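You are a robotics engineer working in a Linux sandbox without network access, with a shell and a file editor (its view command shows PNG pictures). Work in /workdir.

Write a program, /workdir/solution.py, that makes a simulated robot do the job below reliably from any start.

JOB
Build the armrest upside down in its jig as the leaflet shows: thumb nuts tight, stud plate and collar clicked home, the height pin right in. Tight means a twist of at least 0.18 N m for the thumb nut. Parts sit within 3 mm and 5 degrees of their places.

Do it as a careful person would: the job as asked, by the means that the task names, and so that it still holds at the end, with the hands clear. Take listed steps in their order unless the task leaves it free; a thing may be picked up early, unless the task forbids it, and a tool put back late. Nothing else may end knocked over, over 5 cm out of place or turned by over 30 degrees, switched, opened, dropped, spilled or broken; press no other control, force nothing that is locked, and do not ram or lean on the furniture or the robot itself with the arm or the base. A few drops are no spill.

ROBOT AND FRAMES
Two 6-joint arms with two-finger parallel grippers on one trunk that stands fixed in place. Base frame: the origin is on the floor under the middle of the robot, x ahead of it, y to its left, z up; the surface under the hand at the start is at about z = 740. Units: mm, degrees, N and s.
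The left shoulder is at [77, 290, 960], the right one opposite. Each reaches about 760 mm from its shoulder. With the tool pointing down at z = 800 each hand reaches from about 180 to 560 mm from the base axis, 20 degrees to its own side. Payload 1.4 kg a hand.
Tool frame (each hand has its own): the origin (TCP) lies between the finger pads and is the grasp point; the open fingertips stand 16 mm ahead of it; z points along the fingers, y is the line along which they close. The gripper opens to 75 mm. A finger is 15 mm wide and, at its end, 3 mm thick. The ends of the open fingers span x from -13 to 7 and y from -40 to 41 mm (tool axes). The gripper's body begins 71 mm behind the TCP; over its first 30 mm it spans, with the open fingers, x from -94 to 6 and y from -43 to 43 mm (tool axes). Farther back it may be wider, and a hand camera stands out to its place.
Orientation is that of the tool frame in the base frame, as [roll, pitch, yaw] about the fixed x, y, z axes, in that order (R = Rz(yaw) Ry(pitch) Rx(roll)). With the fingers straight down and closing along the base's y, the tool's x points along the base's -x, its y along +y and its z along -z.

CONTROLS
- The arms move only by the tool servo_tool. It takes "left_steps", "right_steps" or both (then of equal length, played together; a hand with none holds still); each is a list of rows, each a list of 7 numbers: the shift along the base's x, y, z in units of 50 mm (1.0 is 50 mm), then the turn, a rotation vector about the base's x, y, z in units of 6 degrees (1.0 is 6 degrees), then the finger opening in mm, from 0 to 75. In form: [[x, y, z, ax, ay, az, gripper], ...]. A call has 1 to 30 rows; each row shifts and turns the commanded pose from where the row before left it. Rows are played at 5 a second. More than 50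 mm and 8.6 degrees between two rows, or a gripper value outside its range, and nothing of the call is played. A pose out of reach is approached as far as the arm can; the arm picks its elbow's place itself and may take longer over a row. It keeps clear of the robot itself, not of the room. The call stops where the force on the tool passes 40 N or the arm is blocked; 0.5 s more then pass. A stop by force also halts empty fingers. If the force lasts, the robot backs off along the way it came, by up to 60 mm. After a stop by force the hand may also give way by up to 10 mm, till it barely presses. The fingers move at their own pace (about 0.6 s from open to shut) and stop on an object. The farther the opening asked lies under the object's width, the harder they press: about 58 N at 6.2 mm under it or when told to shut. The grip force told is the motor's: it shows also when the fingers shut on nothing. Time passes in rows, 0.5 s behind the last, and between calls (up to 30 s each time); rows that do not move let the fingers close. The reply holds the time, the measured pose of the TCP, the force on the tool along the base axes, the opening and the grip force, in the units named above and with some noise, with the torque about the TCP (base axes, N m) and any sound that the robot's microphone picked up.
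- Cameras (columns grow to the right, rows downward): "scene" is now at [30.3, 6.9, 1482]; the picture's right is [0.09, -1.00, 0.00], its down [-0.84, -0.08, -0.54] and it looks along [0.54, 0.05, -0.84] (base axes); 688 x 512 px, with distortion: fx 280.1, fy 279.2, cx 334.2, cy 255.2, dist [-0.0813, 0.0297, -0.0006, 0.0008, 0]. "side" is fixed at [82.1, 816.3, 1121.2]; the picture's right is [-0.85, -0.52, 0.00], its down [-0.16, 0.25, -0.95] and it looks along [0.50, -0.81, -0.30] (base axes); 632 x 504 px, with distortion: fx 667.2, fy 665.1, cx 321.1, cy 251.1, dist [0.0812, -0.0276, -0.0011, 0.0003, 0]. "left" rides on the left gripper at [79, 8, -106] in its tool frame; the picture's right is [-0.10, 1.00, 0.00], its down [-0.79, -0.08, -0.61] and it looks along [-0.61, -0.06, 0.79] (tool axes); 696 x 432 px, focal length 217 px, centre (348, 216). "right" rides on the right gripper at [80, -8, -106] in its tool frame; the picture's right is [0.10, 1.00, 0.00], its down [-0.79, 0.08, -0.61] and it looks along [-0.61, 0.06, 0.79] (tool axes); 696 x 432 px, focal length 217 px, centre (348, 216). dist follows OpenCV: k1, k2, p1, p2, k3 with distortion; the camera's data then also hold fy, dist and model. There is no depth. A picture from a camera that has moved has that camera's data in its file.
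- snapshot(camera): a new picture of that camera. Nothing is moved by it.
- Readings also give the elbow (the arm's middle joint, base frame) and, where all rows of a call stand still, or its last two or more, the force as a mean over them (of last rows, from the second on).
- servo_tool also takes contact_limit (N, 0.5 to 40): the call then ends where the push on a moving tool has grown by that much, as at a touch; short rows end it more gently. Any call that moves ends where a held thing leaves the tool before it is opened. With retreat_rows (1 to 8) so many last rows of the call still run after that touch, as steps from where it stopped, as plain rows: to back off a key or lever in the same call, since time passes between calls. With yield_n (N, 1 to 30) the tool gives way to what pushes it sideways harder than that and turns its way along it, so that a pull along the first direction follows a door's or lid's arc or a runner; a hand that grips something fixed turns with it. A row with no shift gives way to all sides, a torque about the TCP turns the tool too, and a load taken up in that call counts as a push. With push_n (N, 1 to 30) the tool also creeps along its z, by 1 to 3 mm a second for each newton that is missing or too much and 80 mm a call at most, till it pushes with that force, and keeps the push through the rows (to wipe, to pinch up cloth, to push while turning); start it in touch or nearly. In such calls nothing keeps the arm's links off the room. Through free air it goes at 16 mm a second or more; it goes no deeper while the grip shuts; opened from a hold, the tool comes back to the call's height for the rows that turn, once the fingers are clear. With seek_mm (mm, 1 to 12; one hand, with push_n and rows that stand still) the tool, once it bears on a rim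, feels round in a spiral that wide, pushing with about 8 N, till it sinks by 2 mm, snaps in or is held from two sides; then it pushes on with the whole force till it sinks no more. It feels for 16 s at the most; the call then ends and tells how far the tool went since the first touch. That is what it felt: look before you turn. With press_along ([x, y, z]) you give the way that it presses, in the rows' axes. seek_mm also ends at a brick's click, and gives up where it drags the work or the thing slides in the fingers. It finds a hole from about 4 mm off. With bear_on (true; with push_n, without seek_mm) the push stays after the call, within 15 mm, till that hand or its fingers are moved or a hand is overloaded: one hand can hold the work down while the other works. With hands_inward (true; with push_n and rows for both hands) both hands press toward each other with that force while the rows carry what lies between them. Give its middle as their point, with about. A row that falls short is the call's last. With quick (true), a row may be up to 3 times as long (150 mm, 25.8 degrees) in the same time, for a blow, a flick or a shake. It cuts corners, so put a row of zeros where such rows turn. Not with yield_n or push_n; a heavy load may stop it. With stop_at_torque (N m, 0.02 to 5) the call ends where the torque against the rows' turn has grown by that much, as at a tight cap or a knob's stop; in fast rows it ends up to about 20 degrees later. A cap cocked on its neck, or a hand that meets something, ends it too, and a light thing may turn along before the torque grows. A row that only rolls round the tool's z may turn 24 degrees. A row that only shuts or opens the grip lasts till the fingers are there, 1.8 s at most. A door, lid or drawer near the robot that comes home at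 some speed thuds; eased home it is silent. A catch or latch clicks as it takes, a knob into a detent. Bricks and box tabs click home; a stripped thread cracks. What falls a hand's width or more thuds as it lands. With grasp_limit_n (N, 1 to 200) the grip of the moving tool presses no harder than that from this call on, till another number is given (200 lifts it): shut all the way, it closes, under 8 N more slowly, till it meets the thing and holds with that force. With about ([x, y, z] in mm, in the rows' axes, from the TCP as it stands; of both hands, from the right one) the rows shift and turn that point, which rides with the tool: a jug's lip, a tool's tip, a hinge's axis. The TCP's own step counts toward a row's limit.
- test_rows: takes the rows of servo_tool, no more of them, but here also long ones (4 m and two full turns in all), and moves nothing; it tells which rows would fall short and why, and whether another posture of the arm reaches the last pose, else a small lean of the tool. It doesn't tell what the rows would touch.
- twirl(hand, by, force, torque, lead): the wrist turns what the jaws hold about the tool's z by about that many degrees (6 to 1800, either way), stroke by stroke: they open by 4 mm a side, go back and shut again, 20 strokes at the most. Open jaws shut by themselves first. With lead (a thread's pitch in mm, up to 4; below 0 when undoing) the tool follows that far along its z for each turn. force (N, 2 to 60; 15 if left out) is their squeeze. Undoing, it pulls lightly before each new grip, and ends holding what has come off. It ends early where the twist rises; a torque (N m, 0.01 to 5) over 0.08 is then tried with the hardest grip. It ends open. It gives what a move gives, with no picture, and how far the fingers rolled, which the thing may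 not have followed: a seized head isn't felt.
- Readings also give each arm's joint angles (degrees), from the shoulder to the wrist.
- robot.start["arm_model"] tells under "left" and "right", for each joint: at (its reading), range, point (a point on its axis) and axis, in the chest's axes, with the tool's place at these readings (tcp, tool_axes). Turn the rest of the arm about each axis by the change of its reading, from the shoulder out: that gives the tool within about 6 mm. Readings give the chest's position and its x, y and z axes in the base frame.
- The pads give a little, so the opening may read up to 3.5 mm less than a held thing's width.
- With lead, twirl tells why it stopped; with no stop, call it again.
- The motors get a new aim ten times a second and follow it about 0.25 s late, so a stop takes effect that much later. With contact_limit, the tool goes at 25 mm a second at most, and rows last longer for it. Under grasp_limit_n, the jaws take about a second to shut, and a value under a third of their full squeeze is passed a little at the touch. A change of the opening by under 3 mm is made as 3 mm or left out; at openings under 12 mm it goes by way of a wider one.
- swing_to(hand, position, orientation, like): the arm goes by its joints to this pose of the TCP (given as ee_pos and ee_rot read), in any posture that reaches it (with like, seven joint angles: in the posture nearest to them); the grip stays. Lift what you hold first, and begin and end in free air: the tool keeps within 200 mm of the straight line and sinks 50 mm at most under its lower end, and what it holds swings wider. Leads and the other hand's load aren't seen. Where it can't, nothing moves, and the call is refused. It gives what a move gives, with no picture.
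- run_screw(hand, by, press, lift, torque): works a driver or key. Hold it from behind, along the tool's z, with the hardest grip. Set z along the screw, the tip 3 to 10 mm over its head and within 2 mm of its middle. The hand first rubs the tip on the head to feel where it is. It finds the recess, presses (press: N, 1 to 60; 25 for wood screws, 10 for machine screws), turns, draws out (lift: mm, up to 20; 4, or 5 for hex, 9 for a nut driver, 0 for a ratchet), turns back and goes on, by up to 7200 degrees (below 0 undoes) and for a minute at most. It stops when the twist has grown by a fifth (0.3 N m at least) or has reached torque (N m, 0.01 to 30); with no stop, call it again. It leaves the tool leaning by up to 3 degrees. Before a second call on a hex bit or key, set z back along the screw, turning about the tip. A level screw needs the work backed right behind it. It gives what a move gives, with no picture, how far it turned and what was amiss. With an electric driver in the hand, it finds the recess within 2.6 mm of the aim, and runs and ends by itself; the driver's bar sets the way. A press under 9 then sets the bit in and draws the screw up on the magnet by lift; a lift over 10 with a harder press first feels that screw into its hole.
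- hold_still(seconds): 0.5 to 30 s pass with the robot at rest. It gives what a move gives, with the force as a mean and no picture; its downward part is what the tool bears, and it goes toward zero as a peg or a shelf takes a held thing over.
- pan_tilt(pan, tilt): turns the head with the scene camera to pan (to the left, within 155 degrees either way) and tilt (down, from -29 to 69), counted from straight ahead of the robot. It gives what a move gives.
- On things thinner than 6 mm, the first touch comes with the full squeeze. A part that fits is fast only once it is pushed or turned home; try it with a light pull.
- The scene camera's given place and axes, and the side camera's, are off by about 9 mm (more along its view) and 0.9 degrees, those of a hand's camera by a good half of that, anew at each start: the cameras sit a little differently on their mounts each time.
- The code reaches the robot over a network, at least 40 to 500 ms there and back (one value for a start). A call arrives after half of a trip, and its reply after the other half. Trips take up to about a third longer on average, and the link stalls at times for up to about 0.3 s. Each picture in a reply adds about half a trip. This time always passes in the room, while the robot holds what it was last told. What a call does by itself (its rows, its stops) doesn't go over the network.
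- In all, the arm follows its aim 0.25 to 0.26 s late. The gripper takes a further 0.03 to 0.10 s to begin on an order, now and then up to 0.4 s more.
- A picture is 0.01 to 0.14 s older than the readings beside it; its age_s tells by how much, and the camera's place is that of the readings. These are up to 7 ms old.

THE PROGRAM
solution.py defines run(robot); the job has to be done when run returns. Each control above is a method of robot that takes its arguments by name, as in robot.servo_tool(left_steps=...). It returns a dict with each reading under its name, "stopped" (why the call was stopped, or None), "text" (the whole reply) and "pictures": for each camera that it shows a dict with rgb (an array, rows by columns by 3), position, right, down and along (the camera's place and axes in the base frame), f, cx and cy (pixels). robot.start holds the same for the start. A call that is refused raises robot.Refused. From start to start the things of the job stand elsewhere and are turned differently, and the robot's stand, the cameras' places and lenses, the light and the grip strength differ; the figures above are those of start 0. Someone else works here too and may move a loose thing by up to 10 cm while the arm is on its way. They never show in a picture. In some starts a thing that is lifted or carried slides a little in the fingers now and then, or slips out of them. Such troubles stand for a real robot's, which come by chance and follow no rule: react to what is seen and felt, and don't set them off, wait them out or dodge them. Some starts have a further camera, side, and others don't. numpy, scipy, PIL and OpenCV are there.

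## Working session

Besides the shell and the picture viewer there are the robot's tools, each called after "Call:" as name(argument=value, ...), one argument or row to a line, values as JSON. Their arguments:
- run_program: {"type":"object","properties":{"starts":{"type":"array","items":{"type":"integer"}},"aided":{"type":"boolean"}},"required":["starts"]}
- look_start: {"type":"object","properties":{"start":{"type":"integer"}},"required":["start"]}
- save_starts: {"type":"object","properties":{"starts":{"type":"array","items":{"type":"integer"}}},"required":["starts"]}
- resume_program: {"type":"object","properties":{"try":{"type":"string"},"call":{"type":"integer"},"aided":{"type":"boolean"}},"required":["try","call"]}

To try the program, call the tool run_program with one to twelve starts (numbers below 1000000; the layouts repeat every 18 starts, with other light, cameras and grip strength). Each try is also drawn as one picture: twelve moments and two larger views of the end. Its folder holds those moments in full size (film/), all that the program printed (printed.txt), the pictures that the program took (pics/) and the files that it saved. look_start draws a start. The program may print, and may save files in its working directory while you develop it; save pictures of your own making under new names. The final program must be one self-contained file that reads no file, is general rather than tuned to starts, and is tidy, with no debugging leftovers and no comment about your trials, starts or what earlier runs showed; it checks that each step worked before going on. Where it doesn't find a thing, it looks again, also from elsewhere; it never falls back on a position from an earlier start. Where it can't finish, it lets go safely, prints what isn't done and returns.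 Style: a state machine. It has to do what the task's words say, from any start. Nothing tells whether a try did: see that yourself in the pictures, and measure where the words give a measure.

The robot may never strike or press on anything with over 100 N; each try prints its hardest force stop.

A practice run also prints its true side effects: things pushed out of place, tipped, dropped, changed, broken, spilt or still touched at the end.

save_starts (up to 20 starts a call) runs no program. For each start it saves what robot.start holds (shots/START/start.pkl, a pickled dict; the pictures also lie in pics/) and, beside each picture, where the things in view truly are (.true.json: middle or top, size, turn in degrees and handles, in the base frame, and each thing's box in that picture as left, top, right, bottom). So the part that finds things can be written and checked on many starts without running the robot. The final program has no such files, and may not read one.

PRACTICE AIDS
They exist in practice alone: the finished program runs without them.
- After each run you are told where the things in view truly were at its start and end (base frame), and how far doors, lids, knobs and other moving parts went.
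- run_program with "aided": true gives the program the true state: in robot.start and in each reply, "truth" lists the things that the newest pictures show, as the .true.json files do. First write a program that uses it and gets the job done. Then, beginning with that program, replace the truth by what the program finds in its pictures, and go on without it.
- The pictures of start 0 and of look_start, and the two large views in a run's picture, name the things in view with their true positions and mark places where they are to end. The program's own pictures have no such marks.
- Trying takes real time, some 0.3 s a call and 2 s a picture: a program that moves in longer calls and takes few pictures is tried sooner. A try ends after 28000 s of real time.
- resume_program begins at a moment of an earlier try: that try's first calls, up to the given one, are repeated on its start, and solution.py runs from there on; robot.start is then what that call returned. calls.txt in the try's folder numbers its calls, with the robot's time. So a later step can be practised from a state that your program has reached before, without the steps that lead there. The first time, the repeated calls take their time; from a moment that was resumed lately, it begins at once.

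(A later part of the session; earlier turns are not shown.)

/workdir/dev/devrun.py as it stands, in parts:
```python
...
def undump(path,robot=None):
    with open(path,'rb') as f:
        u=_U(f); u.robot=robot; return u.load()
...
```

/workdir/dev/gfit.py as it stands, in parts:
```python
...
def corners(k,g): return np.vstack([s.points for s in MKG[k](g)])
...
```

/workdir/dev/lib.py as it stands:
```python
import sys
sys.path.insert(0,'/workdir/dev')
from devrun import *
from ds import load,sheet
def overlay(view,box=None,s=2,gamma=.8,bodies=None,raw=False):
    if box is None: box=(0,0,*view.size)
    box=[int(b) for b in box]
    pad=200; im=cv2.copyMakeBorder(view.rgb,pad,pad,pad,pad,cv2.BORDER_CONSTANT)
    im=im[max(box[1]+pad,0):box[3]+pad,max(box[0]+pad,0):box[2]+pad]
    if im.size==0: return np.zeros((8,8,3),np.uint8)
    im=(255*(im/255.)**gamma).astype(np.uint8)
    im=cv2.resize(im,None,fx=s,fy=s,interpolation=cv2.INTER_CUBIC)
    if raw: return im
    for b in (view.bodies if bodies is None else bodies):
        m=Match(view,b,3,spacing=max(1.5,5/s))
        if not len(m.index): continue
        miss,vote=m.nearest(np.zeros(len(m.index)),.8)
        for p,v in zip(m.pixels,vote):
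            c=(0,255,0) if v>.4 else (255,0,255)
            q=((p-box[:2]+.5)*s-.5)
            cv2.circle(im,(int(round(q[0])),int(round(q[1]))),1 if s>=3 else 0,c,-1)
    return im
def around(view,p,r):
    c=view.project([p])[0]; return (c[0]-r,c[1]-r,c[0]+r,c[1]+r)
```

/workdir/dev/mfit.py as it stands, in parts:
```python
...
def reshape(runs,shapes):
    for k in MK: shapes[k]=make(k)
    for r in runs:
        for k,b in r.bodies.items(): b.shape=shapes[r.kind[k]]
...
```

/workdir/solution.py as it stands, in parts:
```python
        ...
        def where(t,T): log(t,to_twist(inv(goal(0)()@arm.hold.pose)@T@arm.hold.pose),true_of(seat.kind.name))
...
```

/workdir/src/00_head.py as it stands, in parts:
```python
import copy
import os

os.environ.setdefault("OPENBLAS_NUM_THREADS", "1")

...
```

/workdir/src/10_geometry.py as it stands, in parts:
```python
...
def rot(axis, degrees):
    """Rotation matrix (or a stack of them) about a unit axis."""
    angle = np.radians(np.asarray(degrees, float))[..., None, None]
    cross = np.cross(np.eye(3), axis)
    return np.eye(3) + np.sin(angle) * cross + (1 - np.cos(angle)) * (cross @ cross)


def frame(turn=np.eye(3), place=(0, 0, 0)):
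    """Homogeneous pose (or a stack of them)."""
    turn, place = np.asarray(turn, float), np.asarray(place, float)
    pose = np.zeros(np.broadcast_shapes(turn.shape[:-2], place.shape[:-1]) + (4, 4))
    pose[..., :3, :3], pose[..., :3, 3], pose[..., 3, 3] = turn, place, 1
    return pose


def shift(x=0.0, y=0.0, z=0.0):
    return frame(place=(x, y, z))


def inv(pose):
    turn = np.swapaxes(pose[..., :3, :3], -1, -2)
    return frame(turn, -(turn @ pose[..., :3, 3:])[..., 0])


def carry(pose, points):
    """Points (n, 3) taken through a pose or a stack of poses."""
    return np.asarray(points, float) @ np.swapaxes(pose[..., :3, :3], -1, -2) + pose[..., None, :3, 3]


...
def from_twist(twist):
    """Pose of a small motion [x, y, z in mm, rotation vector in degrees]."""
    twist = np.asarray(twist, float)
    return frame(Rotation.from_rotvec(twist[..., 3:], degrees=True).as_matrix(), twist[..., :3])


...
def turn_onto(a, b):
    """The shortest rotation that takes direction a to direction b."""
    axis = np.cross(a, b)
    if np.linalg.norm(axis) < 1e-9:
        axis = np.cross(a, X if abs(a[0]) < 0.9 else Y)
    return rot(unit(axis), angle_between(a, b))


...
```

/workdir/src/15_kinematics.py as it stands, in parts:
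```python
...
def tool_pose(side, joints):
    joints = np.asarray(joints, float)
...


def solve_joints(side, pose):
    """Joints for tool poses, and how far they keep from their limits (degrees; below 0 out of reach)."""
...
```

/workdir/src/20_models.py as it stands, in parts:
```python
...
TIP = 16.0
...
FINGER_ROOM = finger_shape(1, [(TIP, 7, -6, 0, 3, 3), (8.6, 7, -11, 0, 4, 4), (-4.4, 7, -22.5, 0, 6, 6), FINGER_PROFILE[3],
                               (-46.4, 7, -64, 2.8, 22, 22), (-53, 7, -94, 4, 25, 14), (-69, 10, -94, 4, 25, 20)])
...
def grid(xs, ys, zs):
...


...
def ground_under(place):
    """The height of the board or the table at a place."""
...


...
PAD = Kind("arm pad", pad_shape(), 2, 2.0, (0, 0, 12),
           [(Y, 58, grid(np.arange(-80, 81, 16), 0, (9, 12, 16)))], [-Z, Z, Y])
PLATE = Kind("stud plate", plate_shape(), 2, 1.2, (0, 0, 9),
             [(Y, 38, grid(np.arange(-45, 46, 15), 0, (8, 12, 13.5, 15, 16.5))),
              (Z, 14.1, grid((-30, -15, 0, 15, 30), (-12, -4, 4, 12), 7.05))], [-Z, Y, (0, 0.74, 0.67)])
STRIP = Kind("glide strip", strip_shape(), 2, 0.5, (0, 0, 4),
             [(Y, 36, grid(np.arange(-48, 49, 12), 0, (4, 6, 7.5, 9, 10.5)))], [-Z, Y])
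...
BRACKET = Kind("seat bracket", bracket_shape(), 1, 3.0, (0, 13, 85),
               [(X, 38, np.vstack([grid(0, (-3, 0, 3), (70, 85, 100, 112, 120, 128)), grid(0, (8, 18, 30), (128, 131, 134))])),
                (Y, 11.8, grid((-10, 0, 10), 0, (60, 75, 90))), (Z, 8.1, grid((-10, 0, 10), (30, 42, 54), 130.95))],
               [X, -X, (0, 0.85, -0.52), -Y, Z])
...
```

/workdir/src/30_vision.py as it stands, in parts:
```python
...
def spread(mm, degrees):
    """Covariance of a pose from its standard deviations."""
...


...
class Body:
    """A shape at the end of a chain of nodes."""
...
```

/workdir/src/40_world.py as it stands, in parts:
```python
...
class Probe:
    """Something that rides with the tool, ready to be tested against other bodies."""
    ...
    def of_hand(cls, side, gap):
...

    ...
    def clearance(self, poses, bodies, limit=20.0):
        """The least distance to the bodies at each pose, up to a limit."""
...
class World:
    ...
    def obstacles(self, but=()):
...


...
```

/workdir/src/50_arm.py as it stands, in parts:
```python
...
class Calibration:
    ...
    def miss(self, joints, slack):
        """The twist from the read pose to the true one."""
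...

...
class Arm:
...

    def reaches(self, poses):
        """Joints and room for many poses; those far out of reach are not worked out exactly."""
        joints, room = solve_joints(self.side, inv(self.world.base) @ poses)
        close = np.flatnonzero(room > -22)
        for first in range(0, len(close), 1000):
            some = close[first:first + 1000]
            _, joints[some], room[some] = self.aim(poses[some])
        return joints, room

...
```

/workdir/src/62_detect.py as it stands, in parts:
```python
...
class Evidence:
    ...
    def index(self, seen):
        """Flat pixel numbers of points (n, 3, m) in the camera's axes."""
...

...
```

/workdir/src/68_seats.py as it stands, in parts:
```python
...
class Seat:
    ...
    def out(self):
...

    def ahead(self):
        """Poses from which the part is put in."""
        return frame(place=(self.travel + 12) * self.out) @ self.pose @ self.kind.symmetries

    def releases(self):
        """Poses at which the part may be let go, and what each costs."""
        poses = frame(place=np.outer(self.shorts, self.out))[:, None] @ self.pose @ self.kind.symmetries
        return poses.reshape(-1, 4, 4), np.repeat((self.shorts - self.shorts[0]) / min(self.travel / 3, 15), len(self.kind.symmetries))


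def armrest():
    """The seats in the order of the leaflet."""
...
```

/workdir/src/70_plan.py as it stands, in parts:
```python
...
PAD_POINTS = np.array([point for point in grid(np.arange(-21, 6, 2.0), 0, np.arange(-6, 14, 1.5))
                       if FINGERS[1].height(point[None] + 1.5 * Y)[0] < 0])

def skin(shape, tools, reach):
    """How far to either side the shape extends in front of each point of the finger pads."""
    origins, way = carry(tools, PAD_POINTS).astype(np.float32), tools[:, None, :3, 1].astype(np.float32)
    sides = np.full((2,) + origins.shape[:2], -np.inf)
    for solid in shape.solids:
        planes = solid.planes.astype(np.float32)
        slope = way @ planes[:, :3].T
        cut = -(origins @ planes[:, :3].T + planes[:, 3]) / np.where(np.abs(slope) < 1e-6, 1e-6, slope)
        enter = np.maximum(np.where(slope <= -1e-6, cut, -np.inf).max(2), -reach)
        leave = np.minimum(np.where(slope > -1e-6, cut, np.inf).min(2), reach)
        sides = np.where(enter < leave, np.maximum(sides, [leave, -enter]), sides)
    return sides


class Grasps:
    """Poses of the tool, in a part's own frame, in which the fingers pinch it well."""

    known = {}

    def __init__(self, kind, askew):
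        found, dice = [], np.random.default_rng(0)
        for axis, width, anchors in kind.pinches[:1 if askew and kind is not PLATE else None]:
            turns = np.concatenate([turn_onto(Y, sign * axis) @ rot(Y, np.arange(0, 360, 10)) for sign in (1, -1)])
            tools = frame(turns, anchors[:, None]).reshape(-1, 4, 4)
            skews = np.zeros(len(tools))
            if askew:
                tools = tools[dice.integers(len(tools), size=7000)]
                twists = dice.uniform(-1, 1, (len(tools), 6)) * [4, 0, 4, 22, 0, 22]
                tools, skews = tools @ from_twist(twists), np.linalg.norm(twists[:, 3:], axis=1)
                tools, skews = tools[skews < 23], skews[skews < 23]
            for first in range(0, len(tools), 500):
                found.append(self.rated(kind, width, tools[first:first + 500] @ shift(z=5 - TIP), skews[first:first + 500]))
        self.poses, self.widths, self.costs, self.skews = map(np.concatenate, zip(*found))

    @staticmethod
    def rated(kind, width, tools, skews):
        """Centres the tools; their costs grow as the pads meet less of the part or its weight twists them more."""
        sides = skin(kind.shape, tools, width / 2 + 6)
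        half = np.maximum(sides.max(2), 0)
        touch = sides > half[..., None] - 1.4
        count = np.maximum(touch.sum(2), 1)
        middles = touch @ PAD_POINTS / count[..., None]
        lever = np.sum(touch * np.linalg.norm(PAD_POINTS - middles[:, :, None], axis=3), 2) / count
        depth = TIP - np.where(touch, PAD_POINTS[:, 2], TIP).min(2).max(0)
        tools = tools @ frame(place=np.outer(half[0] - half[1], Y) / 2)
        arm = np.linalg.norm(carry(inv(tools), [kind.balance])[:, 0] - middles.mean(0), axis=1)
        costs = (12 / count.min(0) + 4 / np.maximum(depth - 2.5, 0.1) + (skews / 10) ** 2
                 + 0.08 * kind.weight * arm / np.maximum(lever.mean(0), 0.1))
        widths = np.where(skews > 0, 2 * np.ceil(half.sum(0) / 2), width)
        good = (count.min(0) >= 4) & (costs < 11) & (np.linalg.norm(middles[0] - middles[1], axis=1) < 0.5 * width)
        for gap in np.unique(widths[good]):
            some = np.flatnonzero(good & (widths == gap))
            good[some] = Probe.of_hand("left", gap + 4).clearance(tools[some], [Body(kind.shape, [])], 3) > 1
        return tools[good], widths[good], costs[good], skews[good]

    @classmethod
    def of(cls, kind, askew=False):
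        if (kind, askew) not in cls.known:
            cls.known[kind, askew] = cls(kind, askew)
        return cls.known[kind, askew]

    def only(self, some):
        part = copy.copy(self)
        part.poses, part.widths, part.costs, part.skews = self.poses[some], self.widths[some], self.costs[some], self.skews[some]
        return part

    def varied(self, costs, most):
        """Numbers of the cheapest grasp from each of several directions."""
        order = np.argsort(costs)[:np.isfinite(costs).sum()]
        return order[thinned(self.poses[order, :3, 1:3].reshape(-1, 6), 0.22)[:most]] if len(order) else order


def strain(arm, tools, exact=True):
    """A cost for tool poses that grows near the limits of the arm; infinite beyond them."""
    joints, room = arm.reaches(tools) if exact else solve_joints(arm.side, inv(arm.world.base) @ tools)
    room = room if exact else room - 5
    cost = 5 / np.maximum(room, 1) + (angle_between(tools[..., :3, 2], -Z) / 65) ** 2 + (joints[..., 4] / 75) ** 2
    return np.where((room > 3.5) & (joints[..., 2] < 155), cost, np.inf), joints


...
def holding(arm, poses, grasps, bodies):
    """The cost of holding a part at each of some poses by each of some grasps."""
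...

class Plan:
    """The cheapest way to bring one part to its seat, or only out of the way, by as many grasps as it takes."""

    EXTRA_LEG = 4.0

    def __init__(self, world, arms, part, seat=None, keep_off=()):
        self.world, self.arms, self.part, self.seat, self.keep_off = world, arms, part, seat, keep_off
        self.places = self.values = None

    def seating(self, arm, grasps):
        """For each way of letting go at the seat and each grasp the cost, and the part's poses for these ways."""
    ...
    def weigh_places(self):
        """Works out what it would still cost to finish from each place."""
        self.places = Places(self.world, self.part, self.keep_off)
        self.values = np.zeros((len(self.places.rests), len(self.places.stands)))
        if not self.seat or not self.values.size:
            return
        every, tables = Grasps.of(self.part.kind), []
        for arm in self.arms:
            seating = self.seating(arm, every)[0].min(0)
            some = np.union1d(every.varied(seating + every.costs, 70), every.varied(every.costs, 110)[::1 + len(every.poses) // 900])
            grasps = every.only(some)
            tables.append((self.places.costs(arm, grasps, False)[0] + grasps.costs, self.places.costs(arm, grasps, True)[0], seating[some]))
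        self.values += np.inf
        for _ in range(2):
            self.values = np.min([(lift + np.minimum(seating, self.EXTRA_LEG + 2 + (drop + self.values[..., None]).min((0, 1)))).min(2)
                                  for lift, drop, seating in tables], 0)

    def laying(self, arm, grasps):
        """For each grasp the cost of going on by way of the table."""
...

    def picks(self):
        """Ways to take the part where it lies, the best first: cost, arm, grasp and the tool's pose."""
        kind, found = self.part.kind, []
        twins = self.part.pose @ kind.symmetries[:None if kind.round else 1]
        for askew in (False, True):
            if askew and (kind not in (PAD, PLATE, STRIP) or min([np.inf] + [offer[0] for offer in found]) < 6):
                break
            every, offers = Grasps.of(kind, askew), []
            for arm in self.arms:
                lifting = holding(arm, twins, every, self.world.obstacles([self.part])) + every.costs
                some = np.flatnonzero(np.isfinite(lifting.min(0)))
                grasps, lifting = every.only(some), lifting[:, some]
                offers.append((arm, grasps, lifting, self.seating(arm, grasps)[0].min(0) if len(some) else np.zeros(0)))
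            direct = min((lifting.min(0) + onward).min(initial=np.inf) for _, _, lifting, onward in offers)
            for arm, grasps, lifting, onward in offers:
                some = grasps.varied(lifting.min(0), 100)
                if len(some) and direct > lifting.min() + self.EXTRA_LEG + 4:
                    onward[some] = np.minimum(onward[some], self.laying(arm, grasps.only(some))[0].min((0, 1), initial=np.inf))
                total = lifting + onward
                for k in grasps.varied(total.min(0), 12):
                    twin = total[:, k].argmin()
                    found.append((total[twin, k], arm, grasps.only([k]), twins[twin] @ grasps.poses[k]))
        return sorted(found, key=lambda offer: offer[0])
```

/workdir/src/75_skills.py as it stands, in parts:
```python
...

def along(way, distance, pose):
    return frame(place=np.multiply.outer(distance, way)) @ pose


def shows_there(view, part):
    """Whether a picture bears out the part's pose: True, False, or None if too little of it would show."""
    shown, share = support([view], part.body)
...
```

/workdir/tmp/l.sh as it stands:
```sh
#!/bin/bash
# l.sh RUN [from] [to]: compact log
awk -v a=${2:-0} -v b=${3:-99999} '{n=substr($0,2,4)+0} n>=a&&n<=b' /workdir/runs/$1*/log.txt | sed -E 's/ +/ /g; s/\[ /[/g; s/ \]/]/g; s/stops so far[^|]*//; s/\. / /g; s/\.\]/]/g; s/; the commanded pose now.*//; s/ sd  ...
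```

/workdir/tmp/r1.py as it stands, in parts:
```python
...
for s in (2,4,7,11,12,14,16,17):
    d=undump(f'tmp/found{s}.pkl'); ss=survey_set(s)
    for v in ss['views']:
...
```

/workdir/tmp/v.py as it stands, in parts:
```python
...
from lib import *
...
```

```bash
cd /workdir; tmp/l.sh 016 | grep -v "servo . [0-9]* .* gap [0-9.]* [0-9.]* $\|\] look\|support" | cut -c1-220
```

```text
[56 134 2] take arm pad right open 75.0 way [0.01 -0.17 0.98] 45.0 grasp [-3.76 0 26.34 0 160 0] skew 0.0
[59 140 2] steer [4.38 -1.09 -4.37 0.06 0.54 0.32]
[61 142 2] steer [-0.21 -0.07 -0.69 0.01 0.11 -0.43]
[63 144 2] steer [-0.88 0.34 0.66 -0.17 -0.23 -0.32]
[65 146 2] at [-1.01 -0.29 0.29 0.15 0.03 0.17]
[67 148 2] hold bias [0.27 0.11 -0.33 0.18 -0.18 0.04] 0.46810668747144596
[69 150 2] follow [0.08 0.11 -0.09 0.14 -0.06 0.04] 0.47 [1.53 -1.01 -2.08 -0.51 -0.89 0] 0.6
[69 150 2] SLIP 2.6851811039189415
[69 150 2] seating [0.62 inf] planned [0.72 inf]
[71 154 3] follow [0.04 -0.03 0.01 0.05 -0.06 -0.01] 0.59 [0.05 0.03 -0 0.25 -0.07 -0] 0.59
[71 154 3] steer [0.15 2.81 -2.16 0.13 -0.04 0.85]
[74 157 3] follow [0.07 -0.05 0.05 -0.02 -0.1 0] 0.59 [0.07 -0 0.05 0.04 -0.11 0.04] 0.59
[74 157 3] steer [1.16 -0.03 -0.78 -0.13 0.27 -0.07]
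[77 159 3] follow [0.03 -0.07 0.05 -0.01 -0.05 -0.01] 0.59 [0.03 -0.03 0.05 0.05 -0.05 0.01] 0.59
[77 159 3] steer [2.78 2.05 3.08 -0.7 0.52 -0.11]
[80 162 3] follow [0.02 -0.03 0.02 0.04 -0.05 -0] 0.59 [0.03 -0.05 0.03 0.09 -0.05 -0.03] 0.59
[80 162 3] steer [-2.78 -2.03 -3.46 0.56 -0.38 -0.13]
[83 165 3] follow [0.04 -0.03 0.05 -0 -0.08 0.02] 0.6 [0.04 -0.04 0.06 -0.03 -0.08 0.02] 0.6
[83 165 3] steer [0.48 0.09 -0.08 -0.17 0.01 -0.12]
[84 168 3] servo r 8 [-0.88 1.29 -27.08 -0.07 -0.08 -0.12] g 0.0 {'contact_limit': 6} -> [503.7 11 784.7] F [0.4 -0.2 0.5] T [0.24 -0.05 0.05] gap 55.0 57.9 stopped in row 8 (right hand): the force on
[84 168 3] down [1.46 0.9 2.26 0.42 -0.46 0.1] [([507.0, -1.0, 766.0], -90.0, 1)]
[85 168 4] follow [-0.05 -0.11 0.08 -0.08 0.05 -0.02] 0.58 [-0.07 -0.25 0.11 -0.34 0.06 -0.06] 0.59
[85 168 4] seen [1.26 0.87 2.63 0.32 -0.43 0.18] [([507.0, -1.0, 766.0], -90.0, 1)]
[88 172 4] SEATED arm pad [-0.16 0.19 3.43 0.21 0.01 0.05] [([508.0, -1.0, 765.0], -90.0, 0)]
[88 172 4] == STATE choose arm pad
[89 178 5] take stud plate left open 56.0 way [-0 0.17 0.98] 45.0 grasp [-3.76 0 23.84 0 160 0] skew 0.0
[92 183 5] steer [1.34 1.03 -0.93 0.07 0.36 -0.5]
[94 185 6] steer [0.46 -0.13 -0.87 0.08 -0.12 0.23]
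[97 188 6] steer [-1.01 -1.14 1.04 0.03 -0.09 0]
[100 190 6] steer [0.39 0.43 0.43 -0.16 -0.07 -0.17]
[102 193 6] at [-0.09 0.06 0.19 0.24 0.14 -0.02]
[104 194 6] hold bias [0.13 0.02 0.11 0.18 -0.24 -0.02] 0.7435982579422517
[106 197 6] follow [0.11 0.04 0 0.02 -0.03 0.02] 0.75 [0.11 0.09 -0.01 -0 -0.01 0.06] 0.75
[106 197 6] seating [inf inf inf 2.63] planned [inf inf inf 2.67]
[108 203 7] follow [-0.16 0.06 0.52 0.06 0.2 0.01] 0.81 [-0.19 0.08 0.64 0.04 0.18 0.02] 0.81
[108 203 7] steer [2.12 3.2 -2.68 -0.33 0.03 0.44]
[111 206 7] follow [-0.19 0.09 0.57 0.01 0.22 0.01] 0.85 [-0.21 0.09 0.7 -0.02 0.19 0.02] 0.85
[111 206 7] steer [-0.58 1 -0.89 -0.08 -0.02 0.08]
[113 208 7] follow [-0.19 0.09 0.55 0.01 0.23 0.02] 0.84 [-0.21 0.09 0.65 -0.02 0.21 0.02] 0.84
[113 208 7] steer [-0.28 0.67 -0.17 0.02 0.04 0.08]
[114 210 7] servo l 4 [-0.66 0.1 -11.37 -0.06 -0.01 0.08] g 0.0 {'contact_limit': 6} -> [504.9 -2.2 800.9] F [-4.8 2.5 -1.6] T [-0.01 0.03 0] gap 37.3 58.5 stopped in row 4 (left hand): the force on t
[114 210 7] down [-0.45 -0.61 0.43 -0.08 0.02 -0.08] [([507.0, -1.0, 798.0], -90.0, 0)]
[115 210 8] follow [-0.13 0.12 0.69 -0.02 0.12 0.09] 0.84 [-0.15 0.11 0.78 -0.09 0.11 0.09] 0.84
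[115 210 8] seen [0.46 -0.31 1.82 -0.06 -0.05 -0.06] [([507.0, -1.0, 798.0], -90.0, 0)]
[116 214 8] servo l 12 [0 0 0 0 0 0] g 0.0 {'push_n': 25, 'press_along': [0, 0, -1]} -> [503.3 -2.2 794.9] F [-0.6 2.7 23.5] T [0.1 0.24 -0.15] gap 37.3 58.5 heard: snap
[116 214 8] pushed [0.01 -2.5 -5.86 -0.18 -0.38 -0.05] [([507.0, -1.0, 796.0], -90.0, 0)]
[117 214 8] follow [-0.34 0.07 0.77 -0.09 0.62 0.03] 0.85 [-0.38 0.05 0.89 -0.26 0.63 0.04] 0.84
[117 214 8] SLIP 1.3792842192876982
[117 214 8] seen [-0.06 -0.17 0.98 0.08 -0.06 0.1] [([507.0, -1.0, 796.0], -90.0, 0)]
[120 218 8] SEATED stud plate [-0.69 0.1 0.21 0.18 0.52 0.08] [([508.0, -1.0, 796.0], -90.0, 0)]
[120 218 8] == STATE choose stud plate
[120 218 9] take glide strip left open 52.0 way [-0.05 0.08 1] 45.0 grasp [35.4 1.01 14.99 174.32 3.59 -15.25] skew 5.504857205043661
[123 224 9] steer [-0.01 -0.36 1.11 0.38 -0.07 -0.37]
[126 227 10] steer [-1.19 -1.04 2.69 0.35 0.13 0.1]
[128 229 10] steer [-0.45 0.86 -1.72 -0.25 -0.28 0.19]
[131 232 10] steer [-0.9 0.44 0.19 -0.21 0.13 0.06]
[133 234 10] at [-0.01 0.66 0.58 -0.02 0.13 -0.19]
[135 236 10] hold bias [-0.02 0.04 0.13 0.07 0.11 -0.04] 0.9237942619263664
[137 239 10] follow [-0.03 0.04 -0.03 0.06 0.04 -0.02] 0.83 [-0.05 0.13 -0.07 0.74 0.03 -0.04] 0.84
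[137 239 10] seating [2.43 inf] planned [1.14 inf]
[140 244 11] follow [0.01 -0.01 0.03 0.06 0.07 0.08] 0.89 [0.02 0.05 0.11 0.77 0.09 0.1] 0.9
[140 244 11] steer [-0.55 0.09 0.62 -0.01 -0.12 0.12]
[143 247 11] follow [0.09 -0.01 0.16 0.06 0.04 0.15] 0.88 [0.17 0.07 0.35 0.8 0.05 0.18] 0.9
[143 247 11] steer [-0.5 1.07 -1.17 -0.03 0.32 -0.06]
[146 249 11] follow [0.09 -0.03 0.15 0.06 0.03 0.19] 0.9 [0.17 0.02 0.27 0.74 -0.01 0.23] 0.92
[146 249 11] steer [0.05 0.53 0.19 -0.26 -0.35 -0.08]
[147 252 11] servo l 12 [-2.17 -2.35 -41.41 0.41 0.19 -0.37] g 0.0 {'contact_limit': 6} -> [505.1 31 815.2] F [1.5 -0.7 -0.2] T [0.02 0.01 0.01] gap 35.4 58.6 stopped in row 8 (left hand): the force o
[147 252 11] down [1.02 0.61 15.11 0.32 0.03 0.21] [([508.0, -1.0, 805.0], -89.0, 3)]
[148 252 11] follow [0.08 -0.06 0.35 0.06 0.19 0.22] 0.9 [0.18 -0.01 0.6 0.74 0.21 0.26] 0.92
[148 252 11] seen [0.6 0.79 15.08 0.18 0.02 0.07] [([508.0, -1.0, 805.0], -89.0, 3)]
[151 256 11] SEATED glide strip [0.44 0.35 13.06 0.71 0.82 -0.54] [([508.0, -1.0, 792.0], -90.0, 0)]
[151 256 11] == STATE choose glide strip
[151 256 12] take arm column left open 73.4 way [-0.26 -0.04 0.97] 45.0 grasp [-0 5.5 54.53 110.4 110.4 -29.58] skew 0.0
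```

```bash
cd /workdir; timeout 60 python tmp/v.py 016 88,108,120,151 2 170,60,530,300 both
```

```text
(no output)
```

View /workdir/tmp/a.png

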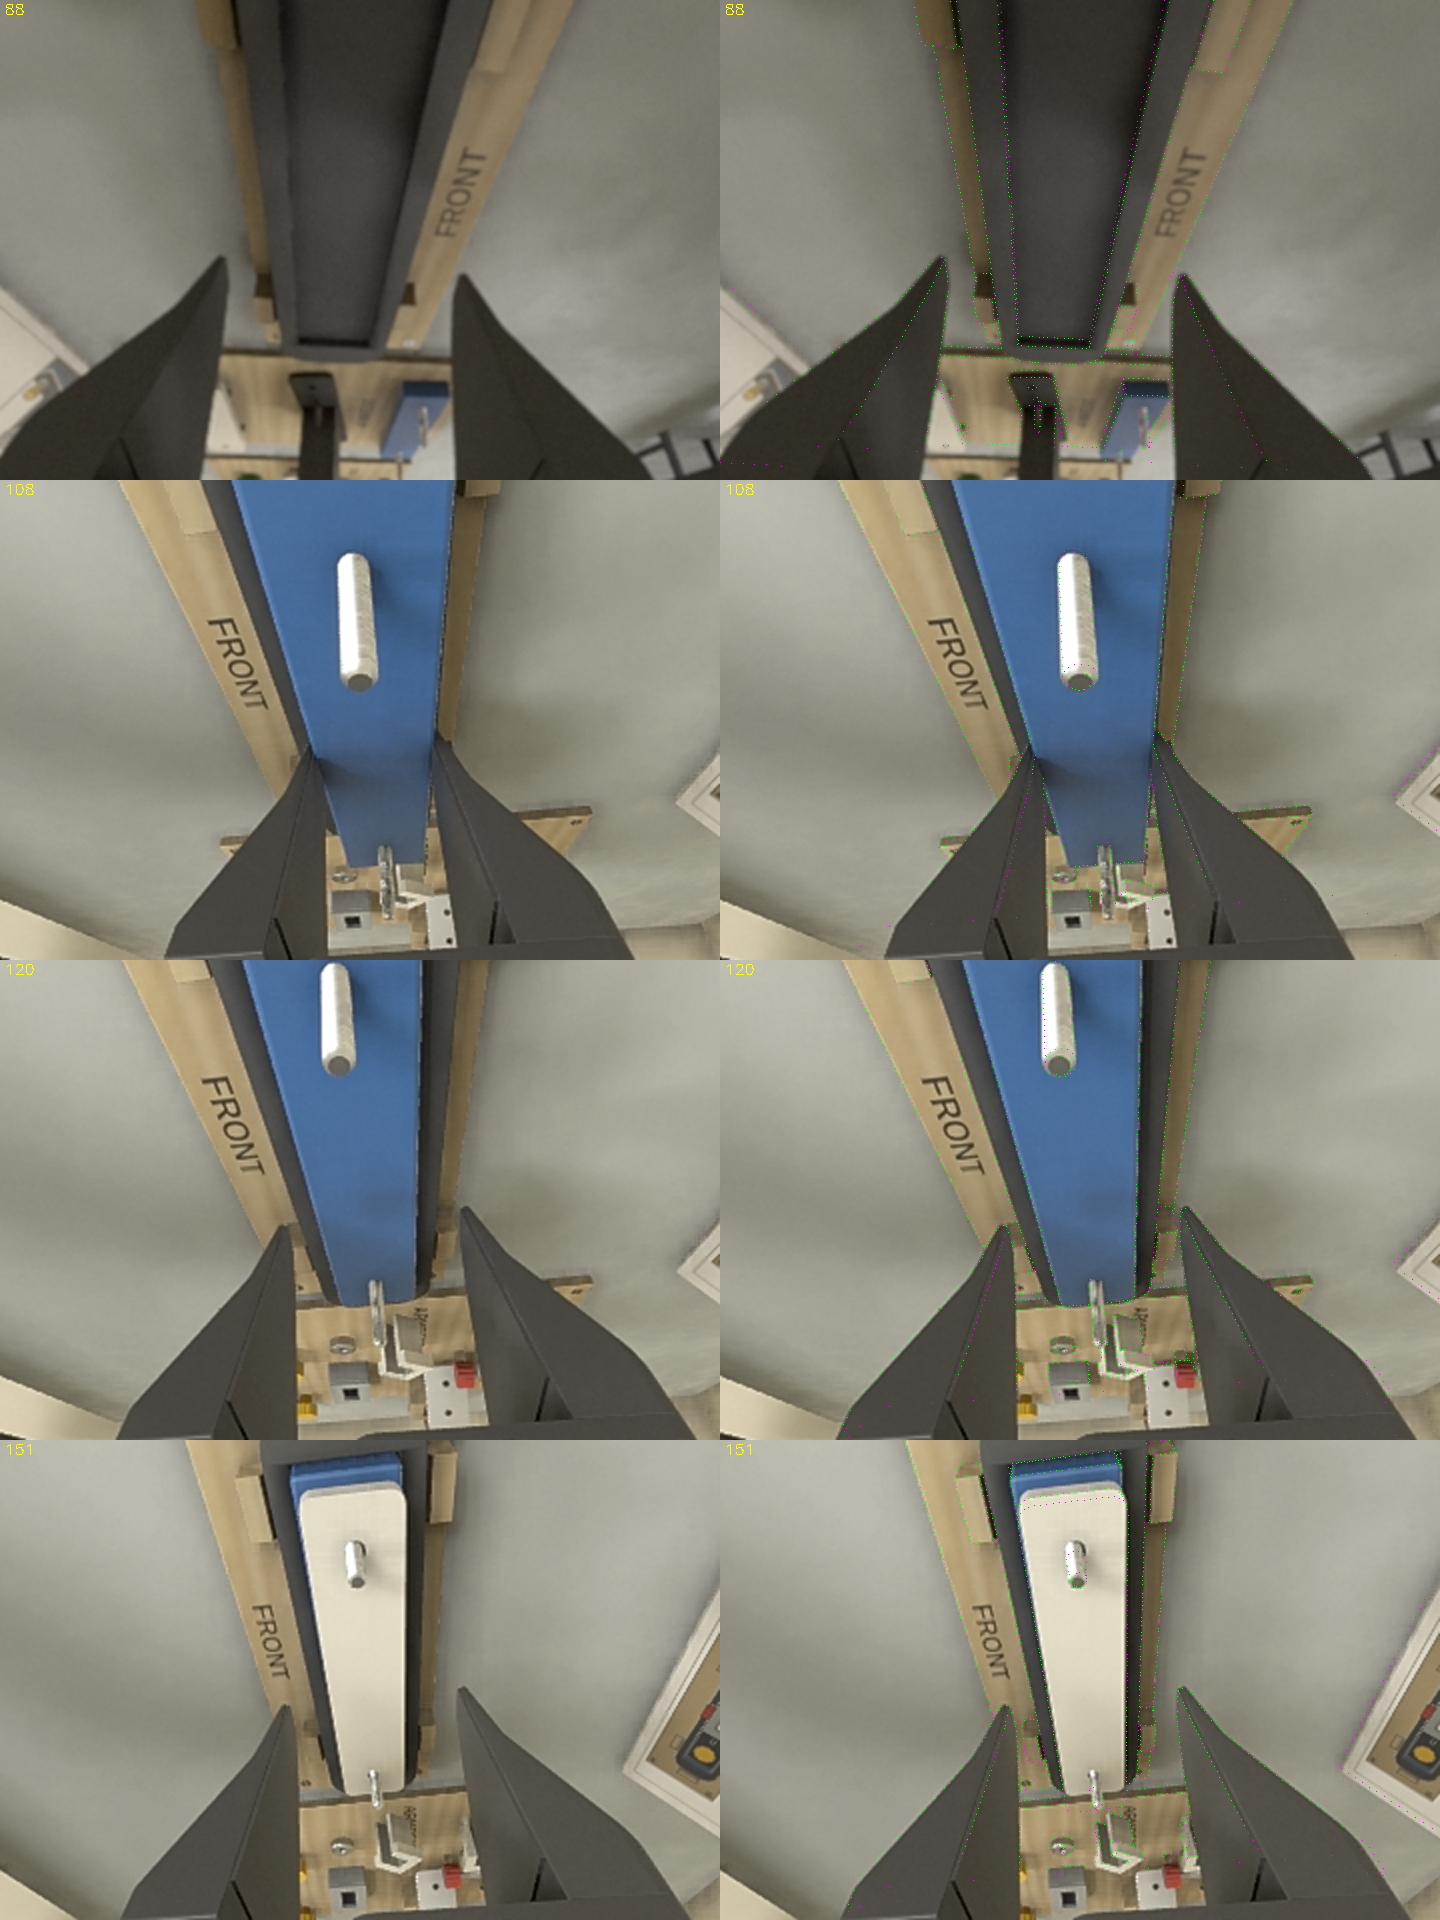

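```bash
cd /workdir; python - <<'EOF'
p='src/70_plan.py'; s=open(p).read()
a=s.index("class Grasps:"); b=s.index("    def only(self, some):")
s=s[:a]+'''class Grasps:
    """Poses of the tool, in a part's own frame, in which the fingers pinch it well."""

    known = {}

    def __init__(self, poses, widths, costs, skews):
        self.poses, self.widths, self.costs, self.skews = map(np.asarray, (poses, widths, costs, skews))

    @staticmethod
    def trials(kind):
        """Tool poses square to the faces that can be pinched, and the widths there."""
        tools = [frame(np.concatenate([turn_onto(Y, sign * axis) @ rot(Y, np.arange(0, 360, 10)) for sign in (1, -1)]),
                       anchors[:, None]).reshape(-1, 4, 4) for axis, _, anchors in kind.pinches]
        return np.concatenate(tools), np.repeat([width for _, width, _ in kind.pinches], [len(some) for some in tools])

    @classmethod
    def square(cls, kind):
        if kind not in cls.known:
            tools, widths = cls.trials(kind)
            cls.known[kind] = cls.rated(kind, tools @ shift(z=5 - TIP), widths, 0 * widths)
        return cls.known[kind]

    @classmethod
    def askew(cls, part, arm):
        """Grasps that meet the faces at an angle, for a part that lies at the end of the arm's reach."""
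        tools, widths = cls.trials(part.kind)
        some = np.flatnonzero((part.pose @ tools)[:, 2, 2] < -0.2)
        some = some[arm.dice.integers(len(some), size=40000)]
        twists = arm.dice.uniform(-1, 1, (len(some), 6)) * [4, 0, 4, 28, 5, 28]
        tools, widths = tools[some] @ from_twist(twists) @ shift(z=5 - TIP), widths[some]
        skews, poses = np.hypot(twists[:, 3], twists[:, 5]), part.pose @ tools
        tips = poses[:, 2, :3] @ FINGER_ROOM.corners[:4].T + poses[:, 2, 3:] - np.abs(poses[:, 2, 1:2]) * (widths[:, None] / 2 + 4)
        some = np.flatnonzero((skews < 28) & (tips.min(1) > ground_under(part.middle)) & np.isfinite(strain(arm, poses, False)[0]))
        some = some[np.argsort(skews[some] * arm.dice.uniform(0.3, 1, len(some)))[:2500]]
        return cls.rated(part.kind, tools[some], widths[some], skews[some])

    @classmethod
    def rated(cls, kind, tools, widths, skews):
        """Centres the tools; their costs grow as the pads meet less of the part or its weight twists them more."""
        sides = skin(kind.shape, tools, widths / 2 + 6 + skews / 4)
        half = np.maximum(sides.max(2), 0)
        touch = sides > half[..., None] - 1.4
        count = np.maximum(touch.sum(2), 1)
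        middles = touch @ PAD_POINTS / count[..., None]
        lever = np.sum(touch * np.linalg.norm(PAD_POINTS - middles[:, :, None], axis=3), 2) / count
        depth = TIP - np.where(touch, PAD_POINTS[:, 2], TIP).min(2).max(0)
        tools = tools @ frame(place=np.outer(half[0] - half[1], Y) / 2)
        offset = np.linalg.norm(carry(inv(tools), [kind.balance])[:, 0] - middles.mean(0), axis=1)
        costs = (12 / count.min(0) + 4 / np.maximum(depth - 2.5, 0.1) + (skews / 13) ** 2
                 + 0.08 * kind.weight * offset / np.maximum(lever.mean(0), 0.1))
        good = (count.min(0) >= 4) & (costs < 12) & (np.linalg.norm(middles[0] - middles[1], axis=1) < 0.6 * widths)
        widths = np.where(skews > 0, 2 * np.ceil(half.sum(0) / 2), widths)
        good &= widths < 69
        for gap in np.unique(widths[good]):
            some = np.flatnonzero(good & (widths == gap))
            good[some] = Probe.of_hand("left", gap + 4).clearance(tools[some], [Body(kind.shape, [])], 3) > 1
        return cls(tools, widths, costs, skews).only(good)

'''+s[b:]
s=s.replace('''        part = copy.copy(self)
        part.poses, part.widths, part.costs, part.skews = self.poses[some], self.widths[some], self.costs[some], self.skews[some]
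        return part
''','''        return Grasps(self.poses[some], self.widths[some], self.costs[some], self.skews[some])
''')
a=s.index("def skin("); b=s.index("class Grasps:")
s=s[:a]+'''def skin(shape, tools, reaches):
    """How far to either side the shape extends in front of each point of the finger pads."""
    sides = np.full((2, len(tools), len(PAD_POINTS)), -np.inf)
    for first in range(0, len(tools), 500):
        some = slice(first, first + 500)
        origins, reach = carry(tools[some], PAD_POINTS).astype(np.float32), reaches[some, None]
        for solid in shape.solids:
            planes = solid.planes.astype(np.float32)
            slope = tools[some, None, :3, 1].astype(np.float32) @ planes[:, :3].T
            cut = -(origins @ planes[:, :3].T + planes[:, 3]) / np.where(np.abs(slope) < 1e-6, 1e-6, slope)
            enter = np.maximum(np.where(slope <= -1e-6, cut, -np.inf).max(2), -reach)
            leave = np.minimum(np.where(slope > -1e-6, cut, np.inf).min(2), reach)
            sides[:, some] = np.where(enter < leave, np.maximum(sides[:, some], [leave, -enter]), sides[:, some])
    return sides


'''+s[b:]
s=s.replace("Grasps.of(self.part.kind)","Grasps.square(self.part.kind)")
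s=s.replace('''    room = room if exact else room - 5
''','''    room = room if exact else room - 5
''')
s=s.replace('''    joints, room = arm.reaches(tools) if exact else solve_joints(arm.side, inv(arm.world.base) @ tools)
    room = room if exact else room - 5
''','''    joints, room = arm.reaches(tools) if exact else solve_joints(arm.side, arm.roughly(tools))
    room = room if exact else room - 2
''')
a=s.index("    def picks(self):")
s=s[:a]+'''    def picks(self):
        """Ways to take the part where it lies, the best first."""
        kind, found = self.part.kind, []
        for askew in (False, True):
            if askew and min([np.inf] + [pick.cost for pick in found]) < (6 if kind in (PAD, PLATE, STRIP) else 30):
                break
            twins, offers = self.part.pose @ kind.symmetries[:None if kind.round and not askew else 1], []
            for arm in self.arms:
                every = Grasps.askew(self.part, arm) if askew else Grasps.square(kind)
                lifting = holding(arm, twins, every, self.world.obstacles([self.part])) + every.costs
                twin, grasp = np.nonzero(np.isfinite(lifting))
                lifting[twin, grasp] += strain(arm, along(Z, 25, twins[twin] @ every.poses[grasp]))[0] / 2
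                some = np.flatnonzero(np.isfinite(lifting.min(0)))
                grasps, lifting = every.only(some), lifting[:, some]
                offers.append((arm, grasps, lifting, self.seating(arm, grasps)[0].min(0)))
            direct = min((lifting.min(0) + onward).min(initial=np.inf) for _, _, lifting, onward in offers)
            for arm, grasps, lifting, onward in offers:
                some = grasps.varied(lifting.min(0), 100)
                if len(some) and direct > lifting.min() + self.EXTRA_LEG + 4:
                    onward[some] = np.minimum(onward[some], self.laying(arm, grasps.only(some))[0].min((0, 1), initial=np.inf))
                total = lifting + onward
                for k in grasps.varied(total.min(0), 12):
                    twin = total[:, k].argmin()
                    found.append(Pick(self, total[twin, k], arm, grasps.only([k]), twins[twin] @ grasps.poses[k]))
        return sorted(found, key=lambda pick: pick.cost)
'''
s=s.replace("class Plan:",'''Pick = namedtuple("Pick", "plan cost arm grasp tool")


class Plan:''')
open(p,'w').write(s)
p='src/00_head.py'; s=open(p).read()
s=s.replace("import os\n","import os\nfrom collections import namedtuple\n"); open(p,'w').write(s)
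p='src/10_geometry.py'; s=open(p).read()
s=s.replace("def inv(pose):",'''def along(way, distance, pose):
    """A pose moved by a distance (or by each of several) in a direction."""
    return frame(place=np.multiply.outer(distance, way)) @ pose


def inv(pose):'''); open(p,'w').write(s)
p='src/75_skills.py'; s=open(p).read()
s=s.replace('''def along(way, distance, pose):
    return frame(place=np.multiply.outer(distance, way)) @ pose


''',''); open(p,'w').write(s)
p='src/50_arm.py'; s=open(p).read()
s=s.replace("    def reaches(self, poses):",'''    def roughly(self, poses):
        """The readings for many poses, with only the arm's usual miss allowed for."""
        usual = np.array([-SIDES[self.side] * 10, 45, 70, 50, 0, 0.0])
        read = tool_pose(self.side, usual)
        return along(read[:3, :3] @ self.calibration.miss(usual, 0 * usual)[:3], -1, inv(self.world.base) @ poses)

    def reaches(self, poses):''')
open(p,'w').write(s)
p='src/20_models.py'; s=open(p).read()
s=s.replace('''[(Y, 58, grid(np.arange(-80, 81, 16), 0, (9, 12, 16)))], [-Z, Z, Y])''','''[(Y, 58, grid(np.arange(-80, 81, 16), 0, (9, 12, 16))), (X, 20, grid((-100, 100), (-6, 0, 6), (26, 27, 28, 29)))],
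           [-Z, Z, Y])''')
open(p,'w').write(s)
p='src/68_seats.py'; s=open(p).read()
s=s.replace("return frame(place=(self.travel + 12) * self.out) @ self.pose @ self.kind.symmetries","return along(self.out, self.travel + 12, self.pose) @ self.kind.symmetries")
s=s.replace("poses = frame(place=np.outer(self.shorts, self.out))[:, None] @ self.pose @ self.kind.symmetries","poses = along(self.out, self.shorts, self.pose)[:, None] @ self.kind.symmetries")
open(p,'w').write(s)
EOF
cat > tmp/t11.py <<'EOF'
import sys,time; sys.path.insert(0,'dev')
from lib import *
for s in map(int,sys.argv[1:]):
    d=undump(f'tmp/found{s}.pkl'); w=d['world']; out=[]; t=time.time()
    for p,seat in zip(w.parts,armrest()):
        pl=Plan(w,d['arms'],p,seat); f=pl.picks()
        if not f: out.append(p.kind.name.split()[-1]+' NONE')
        else:
            _,c,a,g,T=f[0]; direct=np.isfinite(pl.seating(a,g)[0].min())
            out.append('%s %s%.0f%s%s'%(p.kind.name.split()[-1],a.side[0],c,'' if direct else ' RG',' sk%.0f'%g.skews[0] if g.skews[0] else '')+(' w%.0f'%g.widths[0] if p.kind in (PAD,BRACKET) else ''))
        p.put(seat.nominal,spread(1,1)); p.seated=True
    print(s,'; '.join(out),'%.0fs'%(time.time()-t),flush=True)
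EOF
(timeout 550 python tmp/t11.py 0 1 2 3 4 5 6 7 8 > tmp/o1.txt 2>&1 & timeout 550 python tmp/t11.py 9 10 11 12 13 14 15 16 17 > tmp/o2.txt 2>&1; wait); cat tmp/o1.txt tmp/o2.txt
```

```text
0 pad r7 sk12 w62; plate l15 RG sk1; strip l4 sk6; column l1; spacer r9 sk13; spacer r9; nut r4; nut r4; liner r4; liner l13 RG; collar r2; bracket r6 w8; pin r4 19s
1 pad l6 sk13 w62; plate l15 RG sk5; strip l4 sk5; column l1; spacer l7; spacer r5; nut l3; nut r2; liner r8 RG; liner r7 RG; collar r2; bracket r14 RG w8; pin r4 13s
2 pad r2 w58; plate l6; strip l5 sk9; column l2; spacer r9; spacer r5; nut r3; nut r1; liner r4; liner r3; collar r2; bracket r8 w8; pin r4 8s
3 pad NONE; plate l4; strip l11 sk14; column l2; spacer l7; spacer r6; nut l3; nut r2; liner r4; liner r4; collar r2; bracket r7 sk14 w40; pin r4 8s
4 pad r2 w58; plate l15 RG sk5; strip l5 sk8; column l2; spacer r8; spacer r6; nut r2; nut r1; liner r3; liner r3; collar r2; bracket r5 w38; pin r4 9s
5 pad l18 RG sk13 w22; plate l5; strip l5 sk8; column l1; spacer NONE; spacer r6; nut r4; nut r2; liner r4; liner r10 RG; collar r3; bracket r12 RG w12; pin r4 15s
6 pad r3 w58; plate l16 RG sk6; strip NONE; column l2; spacer r9; spacer r7; nut r3; nut r2; liner r10 RG; liner r10 RG; collar r2; bracket r13 RG w12; pin r4 10s
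7 pad r1 w58; plate l15 RG; strip l5 sk7; column l2; spacer r8; spacer r6; nut r2; nut r1; liner r8 RG; liner r2; collar r1; bracket r14 RG w8; pin r4 10s
8 pad NONE; plate l17 RG sk5; strip NONE; column l2; spacer r9; spacer r7; nut r3; nut r2; liner r4; liner r13 RG; collar r2; bracket r6 w8; pin r4 9s
9 pad l9 sk20 w66; plate l4; strip l5 sk7; column l1; spacer r10; spacer r6; nut r4; nut r3; liner r5; liner r4; collar r2; bracket r10 w38; pin r4 12s
10 pad l8 sk13 w62; plate l7; strip l5 sk10; column l2; spacer r12 sk2; spacer r5; nut r4; nut r1; liner r3; liner r8 RG; collar r2; bracket r13 RG w8; pin r4 14s
11 pad r2 w58; plate l6; strip l6 sk10; column l2; spacer l8; spacer r5; nut r3; nut r1; liner r3; liner r3; collar r3; bracket r9 RG w38; pin r4 9s
12 pad l1 w58; plate l4; strip l4 sk7; column l1; spacer l7; spacer r6; nut l3; nut r2; liner r4; liner r8 RG; collar r2; bracket r13 RG w8; pin r4 9s
13 pad l6 sk10 w64; plate l5; strip l5 sk6; column l2; spacer r9; spacer r5; nut r3; nut r1; liner r4; liner r9 RG; collar r2; bracket r14 RG w12; pin r4 10s
14 pad r2 w58; plate l5; strip l5 sk8; column l2; spacer r8; spacer r6; nut r3; nut r1; liner r3; liner r3; collar r2; bracket r4 w38; pin r4 7s
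15 pad r3 w58; plate l6; strip NONE; column l2; spacer r9; spacer r6; nut r3; nut r14 RG; liner r7; liner r4; collar r2; bracket r4 w38; pin r4 7s
16 pad l2 w58; plate l16 RG sk5; strip l5 sk8; column l2; spacer r9; spacer r5; nut r3; nut r1; liner r4; liner r3; collar r2; bracket r10 RG w38; pin r4 11s
17 pad r1 w58; plate r6; strip r7 sk9; column r3; spacer r5; spacer r4; nut r2; nut r1; liner r2; liner r7 RG; collar r1; bracket r5 w38; pin r4 9s
```

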